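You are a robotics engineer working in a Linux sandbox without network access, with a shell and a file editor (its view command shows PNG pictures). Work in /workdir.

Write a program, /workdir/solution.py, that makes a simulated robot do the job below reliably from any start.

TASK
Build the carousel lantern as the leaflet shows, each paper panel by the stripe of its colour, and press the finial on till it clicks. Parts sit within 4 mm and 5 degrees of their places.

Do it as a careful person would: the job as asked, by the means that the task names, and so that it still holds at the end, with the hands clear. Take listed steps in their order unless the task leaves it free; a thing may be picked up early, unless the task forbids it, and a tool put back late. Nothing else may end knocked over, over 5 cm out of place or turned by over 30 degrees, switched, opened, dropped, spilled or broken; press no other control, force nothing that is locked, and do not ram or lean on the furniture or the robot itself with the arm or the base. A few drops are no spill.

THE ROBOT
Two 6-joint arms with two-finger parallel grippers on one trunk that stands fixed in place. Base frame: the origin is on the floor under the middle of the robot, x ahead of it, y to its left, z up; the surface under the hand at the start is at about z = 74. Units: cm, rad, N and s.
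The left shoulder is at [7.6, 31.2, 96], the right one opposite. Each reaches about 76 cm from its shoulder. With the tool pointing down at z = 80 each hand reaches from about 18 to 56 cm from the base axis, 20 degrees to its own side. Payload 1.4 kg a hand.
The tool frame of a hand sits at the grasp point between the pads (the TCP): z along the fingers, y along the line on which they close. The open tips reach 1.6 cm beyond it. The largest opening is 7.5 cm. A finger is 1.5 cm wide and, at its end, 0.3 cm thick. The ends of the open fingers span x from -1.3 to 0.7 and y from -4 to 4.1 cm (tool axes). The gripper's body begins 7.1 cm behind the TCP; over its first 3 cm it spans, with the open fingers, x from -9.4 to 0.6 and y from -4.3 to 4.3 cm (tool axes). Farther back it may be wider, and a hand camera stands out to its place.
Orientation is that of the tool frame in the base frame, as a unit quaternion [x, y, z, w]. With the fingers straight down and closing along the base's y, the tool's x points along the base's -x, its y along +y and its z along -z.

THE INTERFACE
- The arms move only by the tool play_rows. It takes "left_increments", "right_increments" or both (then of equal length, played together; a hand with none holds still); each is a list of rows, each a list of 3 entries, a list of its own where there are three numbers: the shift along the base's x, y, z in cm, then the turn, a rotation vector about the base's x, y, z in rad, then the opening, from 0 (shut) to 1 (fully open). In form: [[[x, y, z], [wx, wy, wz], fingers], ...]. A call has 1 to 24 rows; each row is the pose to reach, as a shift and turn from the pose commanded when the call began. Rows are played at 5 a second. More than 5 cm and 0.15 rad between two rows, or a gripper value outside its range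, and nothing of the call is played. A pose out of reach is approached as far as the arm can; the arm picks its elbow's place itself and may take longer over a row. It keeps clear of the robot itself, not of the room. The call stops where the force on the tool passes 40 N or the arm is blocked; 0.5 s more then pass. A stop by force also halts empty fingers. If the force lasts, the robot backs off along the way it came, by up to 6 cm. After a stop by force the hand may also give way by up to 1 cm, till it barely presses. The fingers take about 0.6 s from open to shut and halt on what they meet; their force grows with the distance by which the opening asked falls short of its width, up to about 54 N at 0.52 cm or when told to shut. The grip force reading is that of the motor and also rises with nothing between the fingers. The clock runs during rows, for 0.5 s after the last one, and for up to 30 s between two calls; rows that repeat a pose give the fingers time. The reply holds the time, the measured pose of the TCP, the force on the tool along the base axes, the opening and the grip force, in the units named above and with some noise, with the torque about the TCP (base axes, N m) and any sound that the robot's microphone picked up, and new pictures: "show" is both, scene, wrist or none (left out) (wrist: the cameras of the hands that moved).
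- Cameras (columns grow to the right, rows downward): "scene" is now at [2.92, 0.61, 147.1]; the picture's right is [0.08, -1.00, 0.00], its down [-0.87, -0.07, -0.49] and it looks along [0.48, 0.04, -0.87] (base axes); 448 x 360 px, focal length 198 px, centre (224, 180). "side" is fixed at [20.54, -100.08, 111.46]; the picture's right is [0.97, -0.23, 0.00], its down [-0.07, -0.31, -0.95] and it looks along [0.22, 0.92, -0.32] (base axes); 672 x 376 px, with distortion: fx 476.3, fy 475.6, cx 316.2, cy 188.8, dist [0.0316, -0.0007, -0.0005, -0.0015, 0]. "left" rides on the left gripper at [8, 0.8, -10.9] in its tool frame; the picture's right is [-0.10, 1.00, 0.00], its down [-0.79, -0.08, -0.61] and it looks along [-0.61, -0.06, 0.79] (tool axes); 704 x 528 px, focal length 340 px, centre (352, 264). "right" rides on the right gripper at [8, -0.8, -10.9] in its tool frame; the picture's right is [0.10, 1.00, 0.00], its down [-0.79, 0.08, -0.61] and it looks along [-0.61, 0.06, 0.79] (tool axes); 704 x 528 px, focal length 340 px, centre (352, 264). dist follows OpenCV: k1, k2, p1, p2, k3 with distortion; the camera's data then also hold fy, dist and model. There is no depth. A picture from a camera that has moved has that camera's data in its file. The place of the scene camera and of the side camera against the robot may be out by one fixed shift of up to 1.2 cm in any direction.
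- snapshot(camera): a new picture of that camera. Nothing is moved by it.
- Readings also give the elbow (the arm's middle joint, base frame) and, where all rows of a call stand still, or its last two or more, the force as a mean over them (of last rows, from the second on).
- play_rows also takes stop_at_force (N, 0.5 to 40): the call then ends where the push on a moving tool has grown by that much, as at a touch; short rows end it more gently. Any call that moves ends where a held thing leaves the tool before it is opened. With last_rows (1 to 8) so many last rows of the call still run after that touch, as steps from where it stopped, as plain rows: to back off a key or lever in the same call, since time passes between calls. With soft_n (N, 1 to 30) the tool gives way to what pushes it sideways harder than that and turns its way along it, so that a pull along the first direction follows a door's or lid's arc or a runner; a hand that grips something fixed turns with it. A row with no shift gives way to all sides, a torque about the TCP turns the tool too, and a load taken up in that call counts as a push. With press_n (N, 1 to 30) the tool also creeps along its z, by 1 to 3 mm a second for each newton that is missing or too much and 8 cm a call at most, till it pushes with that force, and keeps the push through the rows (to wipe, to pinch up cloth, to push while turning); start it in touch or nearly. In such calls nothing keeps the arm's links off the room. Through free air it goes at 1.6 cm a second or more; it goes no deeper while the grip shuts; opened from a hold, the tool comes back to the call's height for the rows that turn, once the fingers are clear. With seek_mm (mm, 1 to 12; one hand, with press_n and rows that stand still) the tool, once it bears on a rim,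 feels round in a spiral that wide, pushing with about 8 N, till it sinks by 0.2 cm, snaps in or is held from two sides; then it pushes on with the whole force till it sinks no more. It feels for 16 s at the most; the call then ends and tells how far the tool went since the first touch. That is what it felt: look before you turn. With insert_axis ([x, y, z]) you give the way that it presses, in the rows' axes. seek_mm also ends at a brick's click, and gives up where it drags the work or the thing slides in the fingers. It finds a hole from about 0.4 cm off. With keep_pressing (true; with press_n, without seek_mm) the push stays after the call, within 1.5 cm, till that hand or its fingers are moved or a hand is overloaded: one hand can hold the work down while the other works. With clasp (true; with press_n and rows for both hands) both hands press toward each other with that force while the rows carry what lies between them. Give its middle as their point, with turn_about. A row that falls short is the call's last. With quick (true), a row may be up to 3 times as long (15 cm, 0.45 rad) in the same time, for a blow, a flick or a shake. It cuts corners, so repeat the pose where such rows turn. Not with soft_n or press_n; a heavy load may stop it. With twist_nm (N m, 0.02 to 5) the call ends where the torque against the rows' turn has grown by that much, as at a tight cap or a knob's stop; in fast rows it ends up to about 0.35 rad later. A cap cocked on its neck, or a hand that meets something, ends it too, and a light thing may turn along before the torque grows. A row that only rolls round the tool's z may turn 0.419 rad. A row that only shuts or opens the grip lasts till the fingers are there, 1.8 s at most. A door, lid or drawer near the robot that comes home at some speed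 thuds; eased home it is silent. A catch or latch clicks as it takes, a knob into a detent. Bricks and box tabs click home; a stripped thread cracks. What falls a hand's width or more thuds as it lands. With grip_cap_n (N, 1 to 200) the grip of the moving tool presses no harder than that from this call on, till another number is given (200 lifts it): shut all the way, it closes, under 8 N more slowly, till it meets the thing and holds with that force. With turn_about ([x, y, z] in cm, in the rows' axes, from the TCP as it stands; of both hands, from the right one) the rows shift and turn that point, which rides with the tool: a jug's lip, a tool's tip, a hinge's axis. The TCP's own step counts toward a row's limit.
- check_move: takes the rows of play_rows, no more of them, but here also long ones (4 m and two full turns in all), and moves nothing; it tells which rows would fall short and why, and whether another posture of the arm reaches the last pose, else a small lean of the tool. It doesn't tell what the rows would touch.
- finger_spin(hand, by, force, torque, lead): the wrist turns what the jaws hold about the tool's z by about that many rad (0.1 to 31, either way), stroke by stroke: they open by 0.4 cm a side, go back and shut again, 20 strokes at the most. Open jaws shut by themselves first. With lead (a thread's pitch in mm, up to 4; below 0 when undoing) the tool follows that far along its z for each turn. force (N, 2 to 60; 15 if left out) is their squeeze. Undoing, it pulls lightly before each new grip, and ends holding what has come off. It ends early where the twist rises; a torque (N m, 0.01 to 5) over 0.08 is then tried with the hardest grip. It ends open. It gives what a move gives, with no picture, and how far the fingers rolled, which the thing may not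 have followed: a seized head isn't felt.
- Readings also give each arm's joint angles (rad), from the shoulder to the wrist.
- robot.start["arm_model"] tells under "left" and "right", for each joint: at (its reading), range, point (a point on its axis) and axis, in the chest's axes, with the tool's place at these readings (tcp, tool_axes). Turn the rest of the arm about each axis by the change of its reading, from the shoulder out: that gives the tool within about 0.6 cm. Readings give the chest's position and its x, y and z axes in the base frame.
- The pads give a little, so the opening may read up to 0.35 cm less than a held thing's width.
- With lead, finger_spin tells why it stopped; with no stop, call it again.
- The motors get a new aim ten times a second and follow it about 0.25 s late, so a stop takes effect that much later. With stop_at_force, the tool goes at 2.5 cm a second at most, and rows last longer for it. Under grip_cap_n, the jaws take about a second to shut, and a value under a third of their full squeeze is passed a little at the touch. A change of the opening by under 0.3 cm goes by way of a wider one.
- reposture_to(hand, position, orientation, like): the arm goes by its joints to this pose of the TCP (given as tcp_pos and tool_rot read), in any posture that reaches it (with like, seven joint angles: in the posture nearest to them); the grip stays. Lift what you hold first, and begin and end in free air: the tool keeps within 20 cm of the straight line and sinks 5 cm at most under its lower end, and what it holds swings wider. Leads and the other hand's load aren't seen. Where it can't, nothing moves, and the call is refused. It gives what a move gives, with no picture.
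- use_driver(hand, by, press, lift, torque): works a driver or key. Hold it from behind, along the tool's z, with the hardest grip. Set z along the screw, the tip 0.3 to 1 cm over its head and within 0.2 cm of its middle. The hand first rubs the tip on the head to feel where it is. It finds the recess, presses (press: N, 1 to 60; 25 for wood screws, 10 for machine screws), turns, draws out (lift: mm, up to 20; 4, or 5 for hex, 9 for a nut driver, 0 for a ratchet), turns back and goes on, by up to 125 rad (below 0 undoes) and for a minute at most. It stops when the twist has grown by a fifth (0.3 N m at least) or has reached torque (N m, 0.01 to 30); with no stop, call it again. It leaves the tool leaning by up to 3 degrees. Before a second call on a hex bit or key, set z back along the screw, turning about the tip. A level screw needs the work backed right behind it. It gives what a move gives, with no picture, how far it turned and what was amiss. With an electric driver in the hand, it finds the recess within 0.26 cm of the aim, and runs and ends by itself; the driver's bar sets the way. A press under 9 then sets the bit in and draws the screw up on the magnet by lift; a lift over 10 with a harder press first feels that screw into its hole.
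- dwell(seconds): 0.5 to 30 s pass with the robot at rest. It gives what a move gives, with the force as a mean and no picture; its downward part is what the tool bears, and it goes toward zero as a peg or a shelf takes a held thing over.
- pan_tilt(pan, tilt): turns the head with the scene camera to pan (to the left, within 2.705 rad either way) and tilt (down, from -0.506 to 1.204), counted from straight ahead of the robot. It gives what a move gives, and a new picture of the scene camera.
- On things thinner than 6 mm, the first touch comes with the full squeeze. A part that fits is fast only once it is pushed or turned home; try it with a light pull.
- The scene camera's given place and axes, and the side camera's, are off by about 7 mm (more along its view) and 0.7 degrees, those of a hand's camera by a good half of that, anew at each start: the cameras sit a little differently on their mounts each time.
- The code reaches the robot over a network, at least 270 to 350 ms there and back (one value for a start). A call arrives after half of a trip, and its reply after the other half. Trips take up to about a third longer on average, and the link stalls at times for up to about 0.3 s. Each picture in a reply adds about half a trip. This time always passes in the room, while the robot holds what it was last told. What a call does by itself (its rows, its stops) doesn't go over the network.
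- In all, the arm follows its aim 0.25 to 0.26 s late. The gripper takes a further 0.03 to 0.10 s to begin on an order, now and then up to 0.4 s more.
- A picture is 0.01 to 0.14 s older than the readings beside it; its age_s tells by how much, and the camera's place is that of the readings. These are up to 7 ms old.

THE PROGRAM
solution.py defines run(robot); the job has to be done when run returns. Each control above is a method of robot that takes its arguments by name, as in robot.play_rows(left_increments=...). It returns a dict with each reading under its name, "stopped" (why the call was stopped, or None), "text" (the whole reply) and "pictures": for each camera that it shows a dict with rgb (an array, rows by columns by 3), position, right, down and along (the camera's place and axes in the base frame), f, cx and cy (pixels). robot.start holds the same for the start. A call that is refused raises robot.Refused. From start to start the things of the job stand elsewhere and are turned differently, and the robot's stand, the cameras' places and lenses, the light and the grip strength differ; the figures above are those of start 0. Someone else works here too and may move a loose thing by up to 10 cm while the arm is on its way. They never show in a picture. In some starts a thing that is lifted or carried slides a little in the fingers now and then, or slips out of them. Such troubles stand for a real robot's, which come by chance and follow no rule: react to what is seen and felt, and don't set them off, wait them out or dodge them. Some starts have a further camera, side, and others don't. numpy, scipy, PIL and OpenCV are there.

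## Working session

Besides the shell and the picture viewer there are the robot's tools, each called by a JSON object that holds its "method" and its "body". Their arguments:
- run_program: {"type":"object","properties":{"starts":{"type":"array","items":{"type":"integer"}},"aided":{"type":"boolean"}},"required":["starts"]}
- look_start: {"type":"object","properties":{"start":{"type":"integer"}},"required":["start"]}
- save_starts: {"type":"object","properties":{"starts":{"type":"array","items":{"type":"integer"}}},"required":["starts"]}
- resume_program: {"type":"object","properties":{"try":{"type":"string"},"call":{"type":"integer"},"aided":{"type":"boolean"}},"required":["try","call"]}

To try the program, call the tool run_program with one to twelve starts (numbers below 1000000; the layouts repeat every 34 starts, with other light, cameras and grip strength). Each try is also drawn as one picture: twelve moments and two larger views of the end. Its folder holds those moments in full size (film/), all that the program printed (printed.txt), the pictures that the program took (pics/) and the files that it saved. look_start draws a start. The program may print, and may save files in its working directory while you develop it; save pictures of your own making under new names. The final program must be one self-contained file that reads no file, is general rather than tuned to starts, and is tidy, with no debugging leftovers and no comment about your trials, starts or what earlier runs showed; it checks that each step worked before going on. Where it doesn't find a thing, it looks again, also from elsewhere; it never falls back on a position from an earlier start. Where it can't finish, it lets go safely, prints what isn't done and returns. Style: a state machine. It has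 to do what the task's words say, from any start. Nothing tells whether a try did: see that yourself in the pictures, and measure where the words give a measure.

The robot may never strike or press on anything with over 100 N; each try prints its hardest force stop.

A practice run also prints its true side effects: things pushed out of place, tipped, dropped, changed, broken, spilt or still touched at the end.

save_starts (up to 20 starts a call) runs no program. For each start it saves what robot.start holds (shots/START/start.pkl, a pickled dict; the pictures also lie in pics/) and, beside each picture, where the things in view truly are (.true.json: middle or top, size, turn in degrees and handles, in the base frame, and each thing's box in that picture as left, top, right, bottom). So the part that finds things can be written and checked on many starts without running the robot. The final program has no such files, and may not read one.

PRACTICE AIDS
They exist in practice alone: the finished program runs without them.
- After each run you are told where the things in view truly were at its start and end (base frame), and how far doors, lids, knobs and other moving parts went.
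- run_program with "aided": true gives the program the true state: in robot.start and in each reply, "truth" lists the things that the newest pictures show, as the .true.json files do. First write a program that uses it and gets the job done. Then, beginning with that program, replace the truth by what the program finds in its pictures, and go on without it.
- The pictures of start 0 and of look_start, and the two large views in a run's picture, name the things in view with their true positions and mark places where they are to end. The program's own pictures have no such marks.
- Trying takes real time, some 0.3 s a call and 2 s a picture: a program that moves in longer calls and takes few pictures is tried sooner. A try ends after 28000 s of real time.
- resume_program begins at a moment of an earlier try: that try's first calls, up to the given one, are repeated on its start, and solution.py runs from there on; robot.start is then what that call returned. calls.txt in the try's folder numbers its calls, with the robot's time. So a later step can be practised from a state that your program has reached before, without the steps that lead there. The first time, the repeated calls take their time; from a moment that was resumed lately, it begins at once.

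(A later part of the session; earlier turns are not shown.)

View /tmp/ends.png

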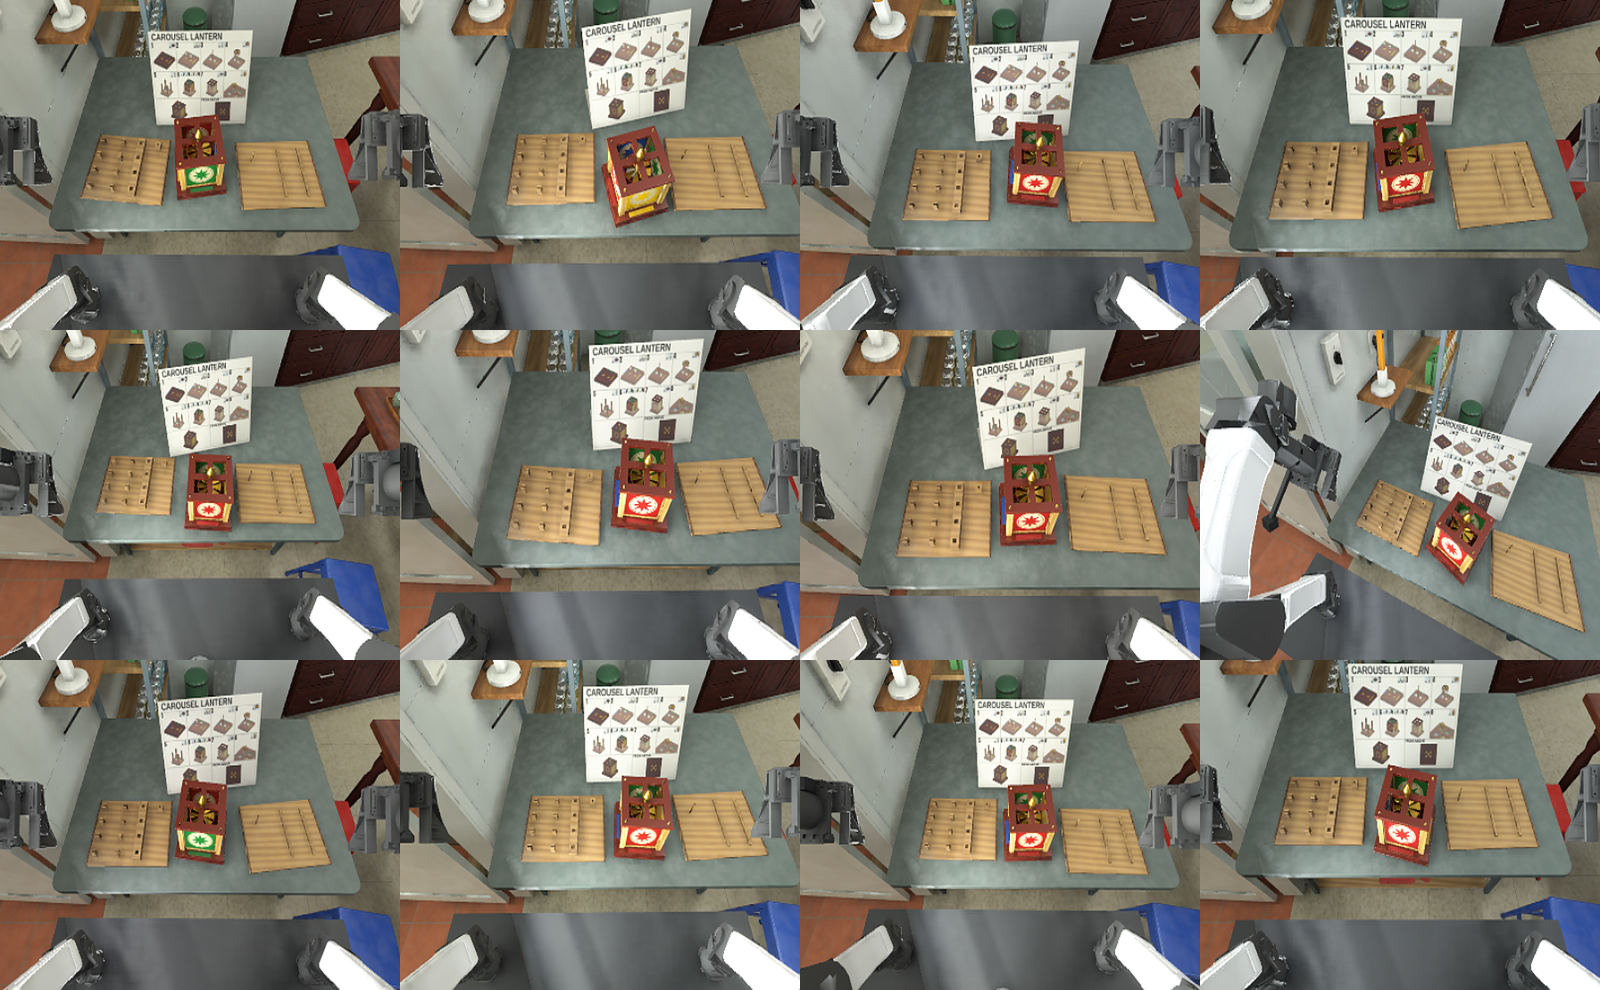

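View /workdir/runs/023_start1003/film.png

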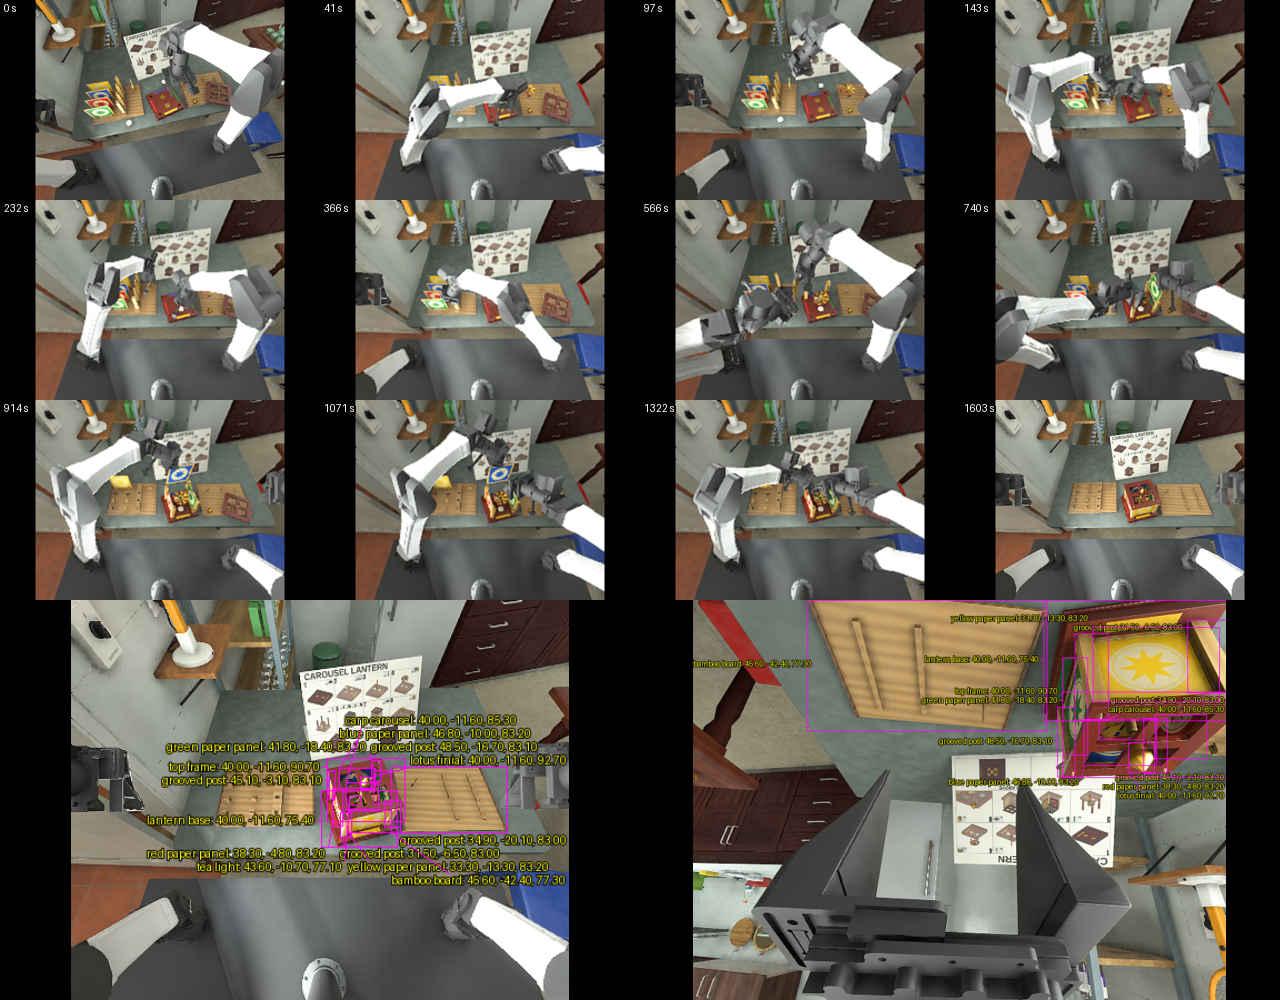

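View /workdir/runs/023_start1027/film.png

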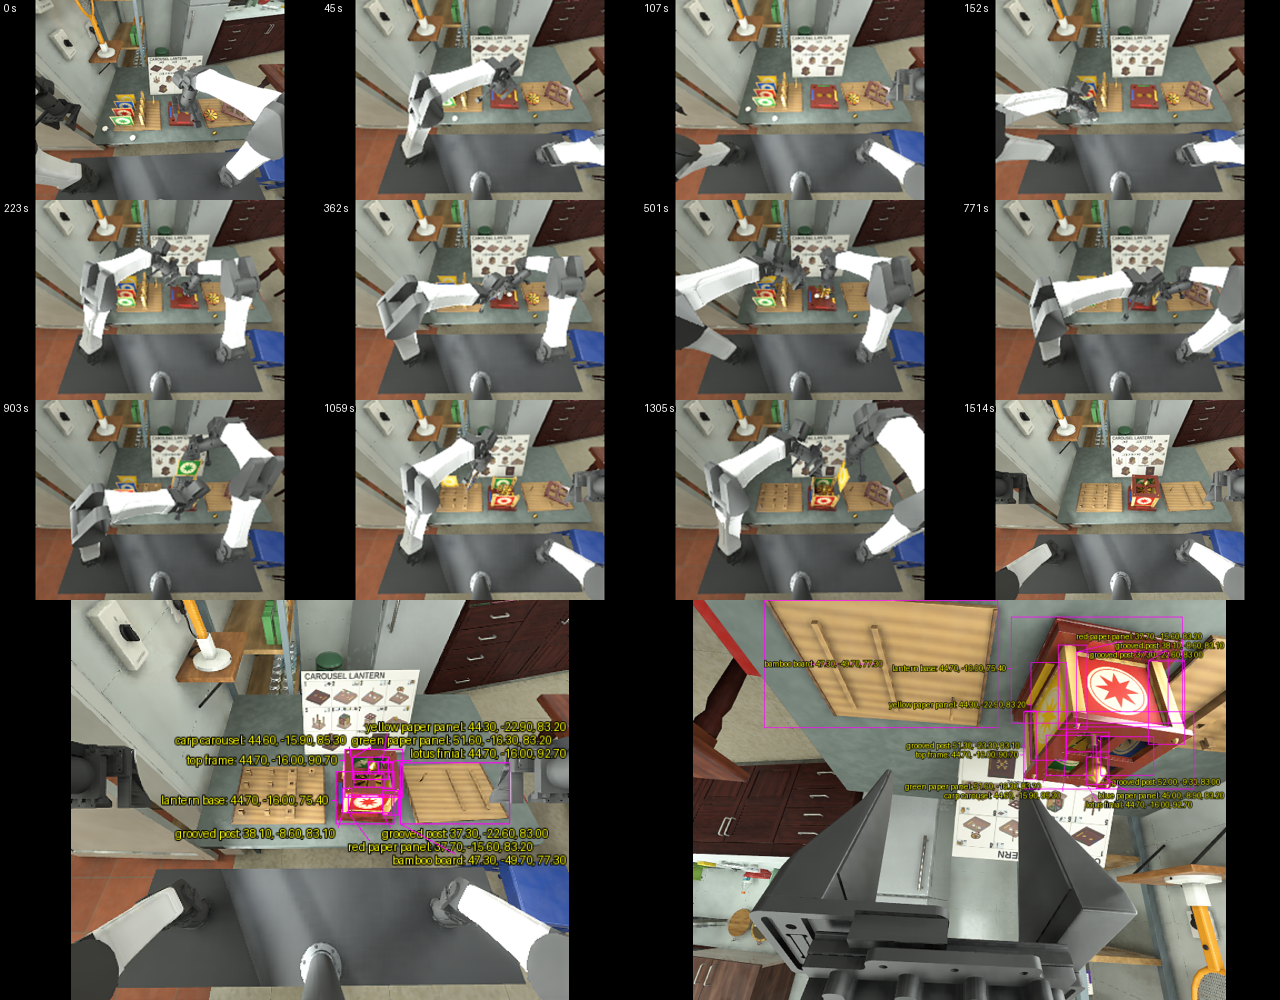

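```bash
cd /workdir && cmp solution.py runs/023_start1003/solution.py && echo same; for d in runs/023_*; do echo $d $(grep -c reposture $d/calls.txt) $(grep -c pan_tilt $d/calls.txt) $(awk 'NF>4' $d/calls.txt | wc -l); done; grep -c "slid in the fingers\|slipped" runs/022_*/log.txt
```

```text
same
runs/023_start1000 0 2 0
runs/023_start1003 0 1 0
runs/023_start1006 0 1 0
runs/023_start1009 0 1 0
runs/023_start1012 1 2 0
runs/023_start1015 0 2 0
runs/023_start1018 0 1 0
runs/023_start1021 0 2 0
runs/023_start1024 0 2 0
runs/023_start1027 0 2 0
runs/023_start1030 0 2 0
runs/023_start1033 0 2 0
runs/022_start136/log.txt:0
runs/022_start137/log.txt:0
runs/022_start143/log.txt:1
runs/022_start146/log.txt:0
runs/022_start150/log.txt:0
runs/022_start151/log.txt:0
runs/022_start154/log.txt:1
runs/022_start155/log.txt:0
runs/022_start157/log.txt:1
runs/022_start158/log.txt:0
runs/022_start166/log.txt:0
runs/022_start169/log.txt:1
```

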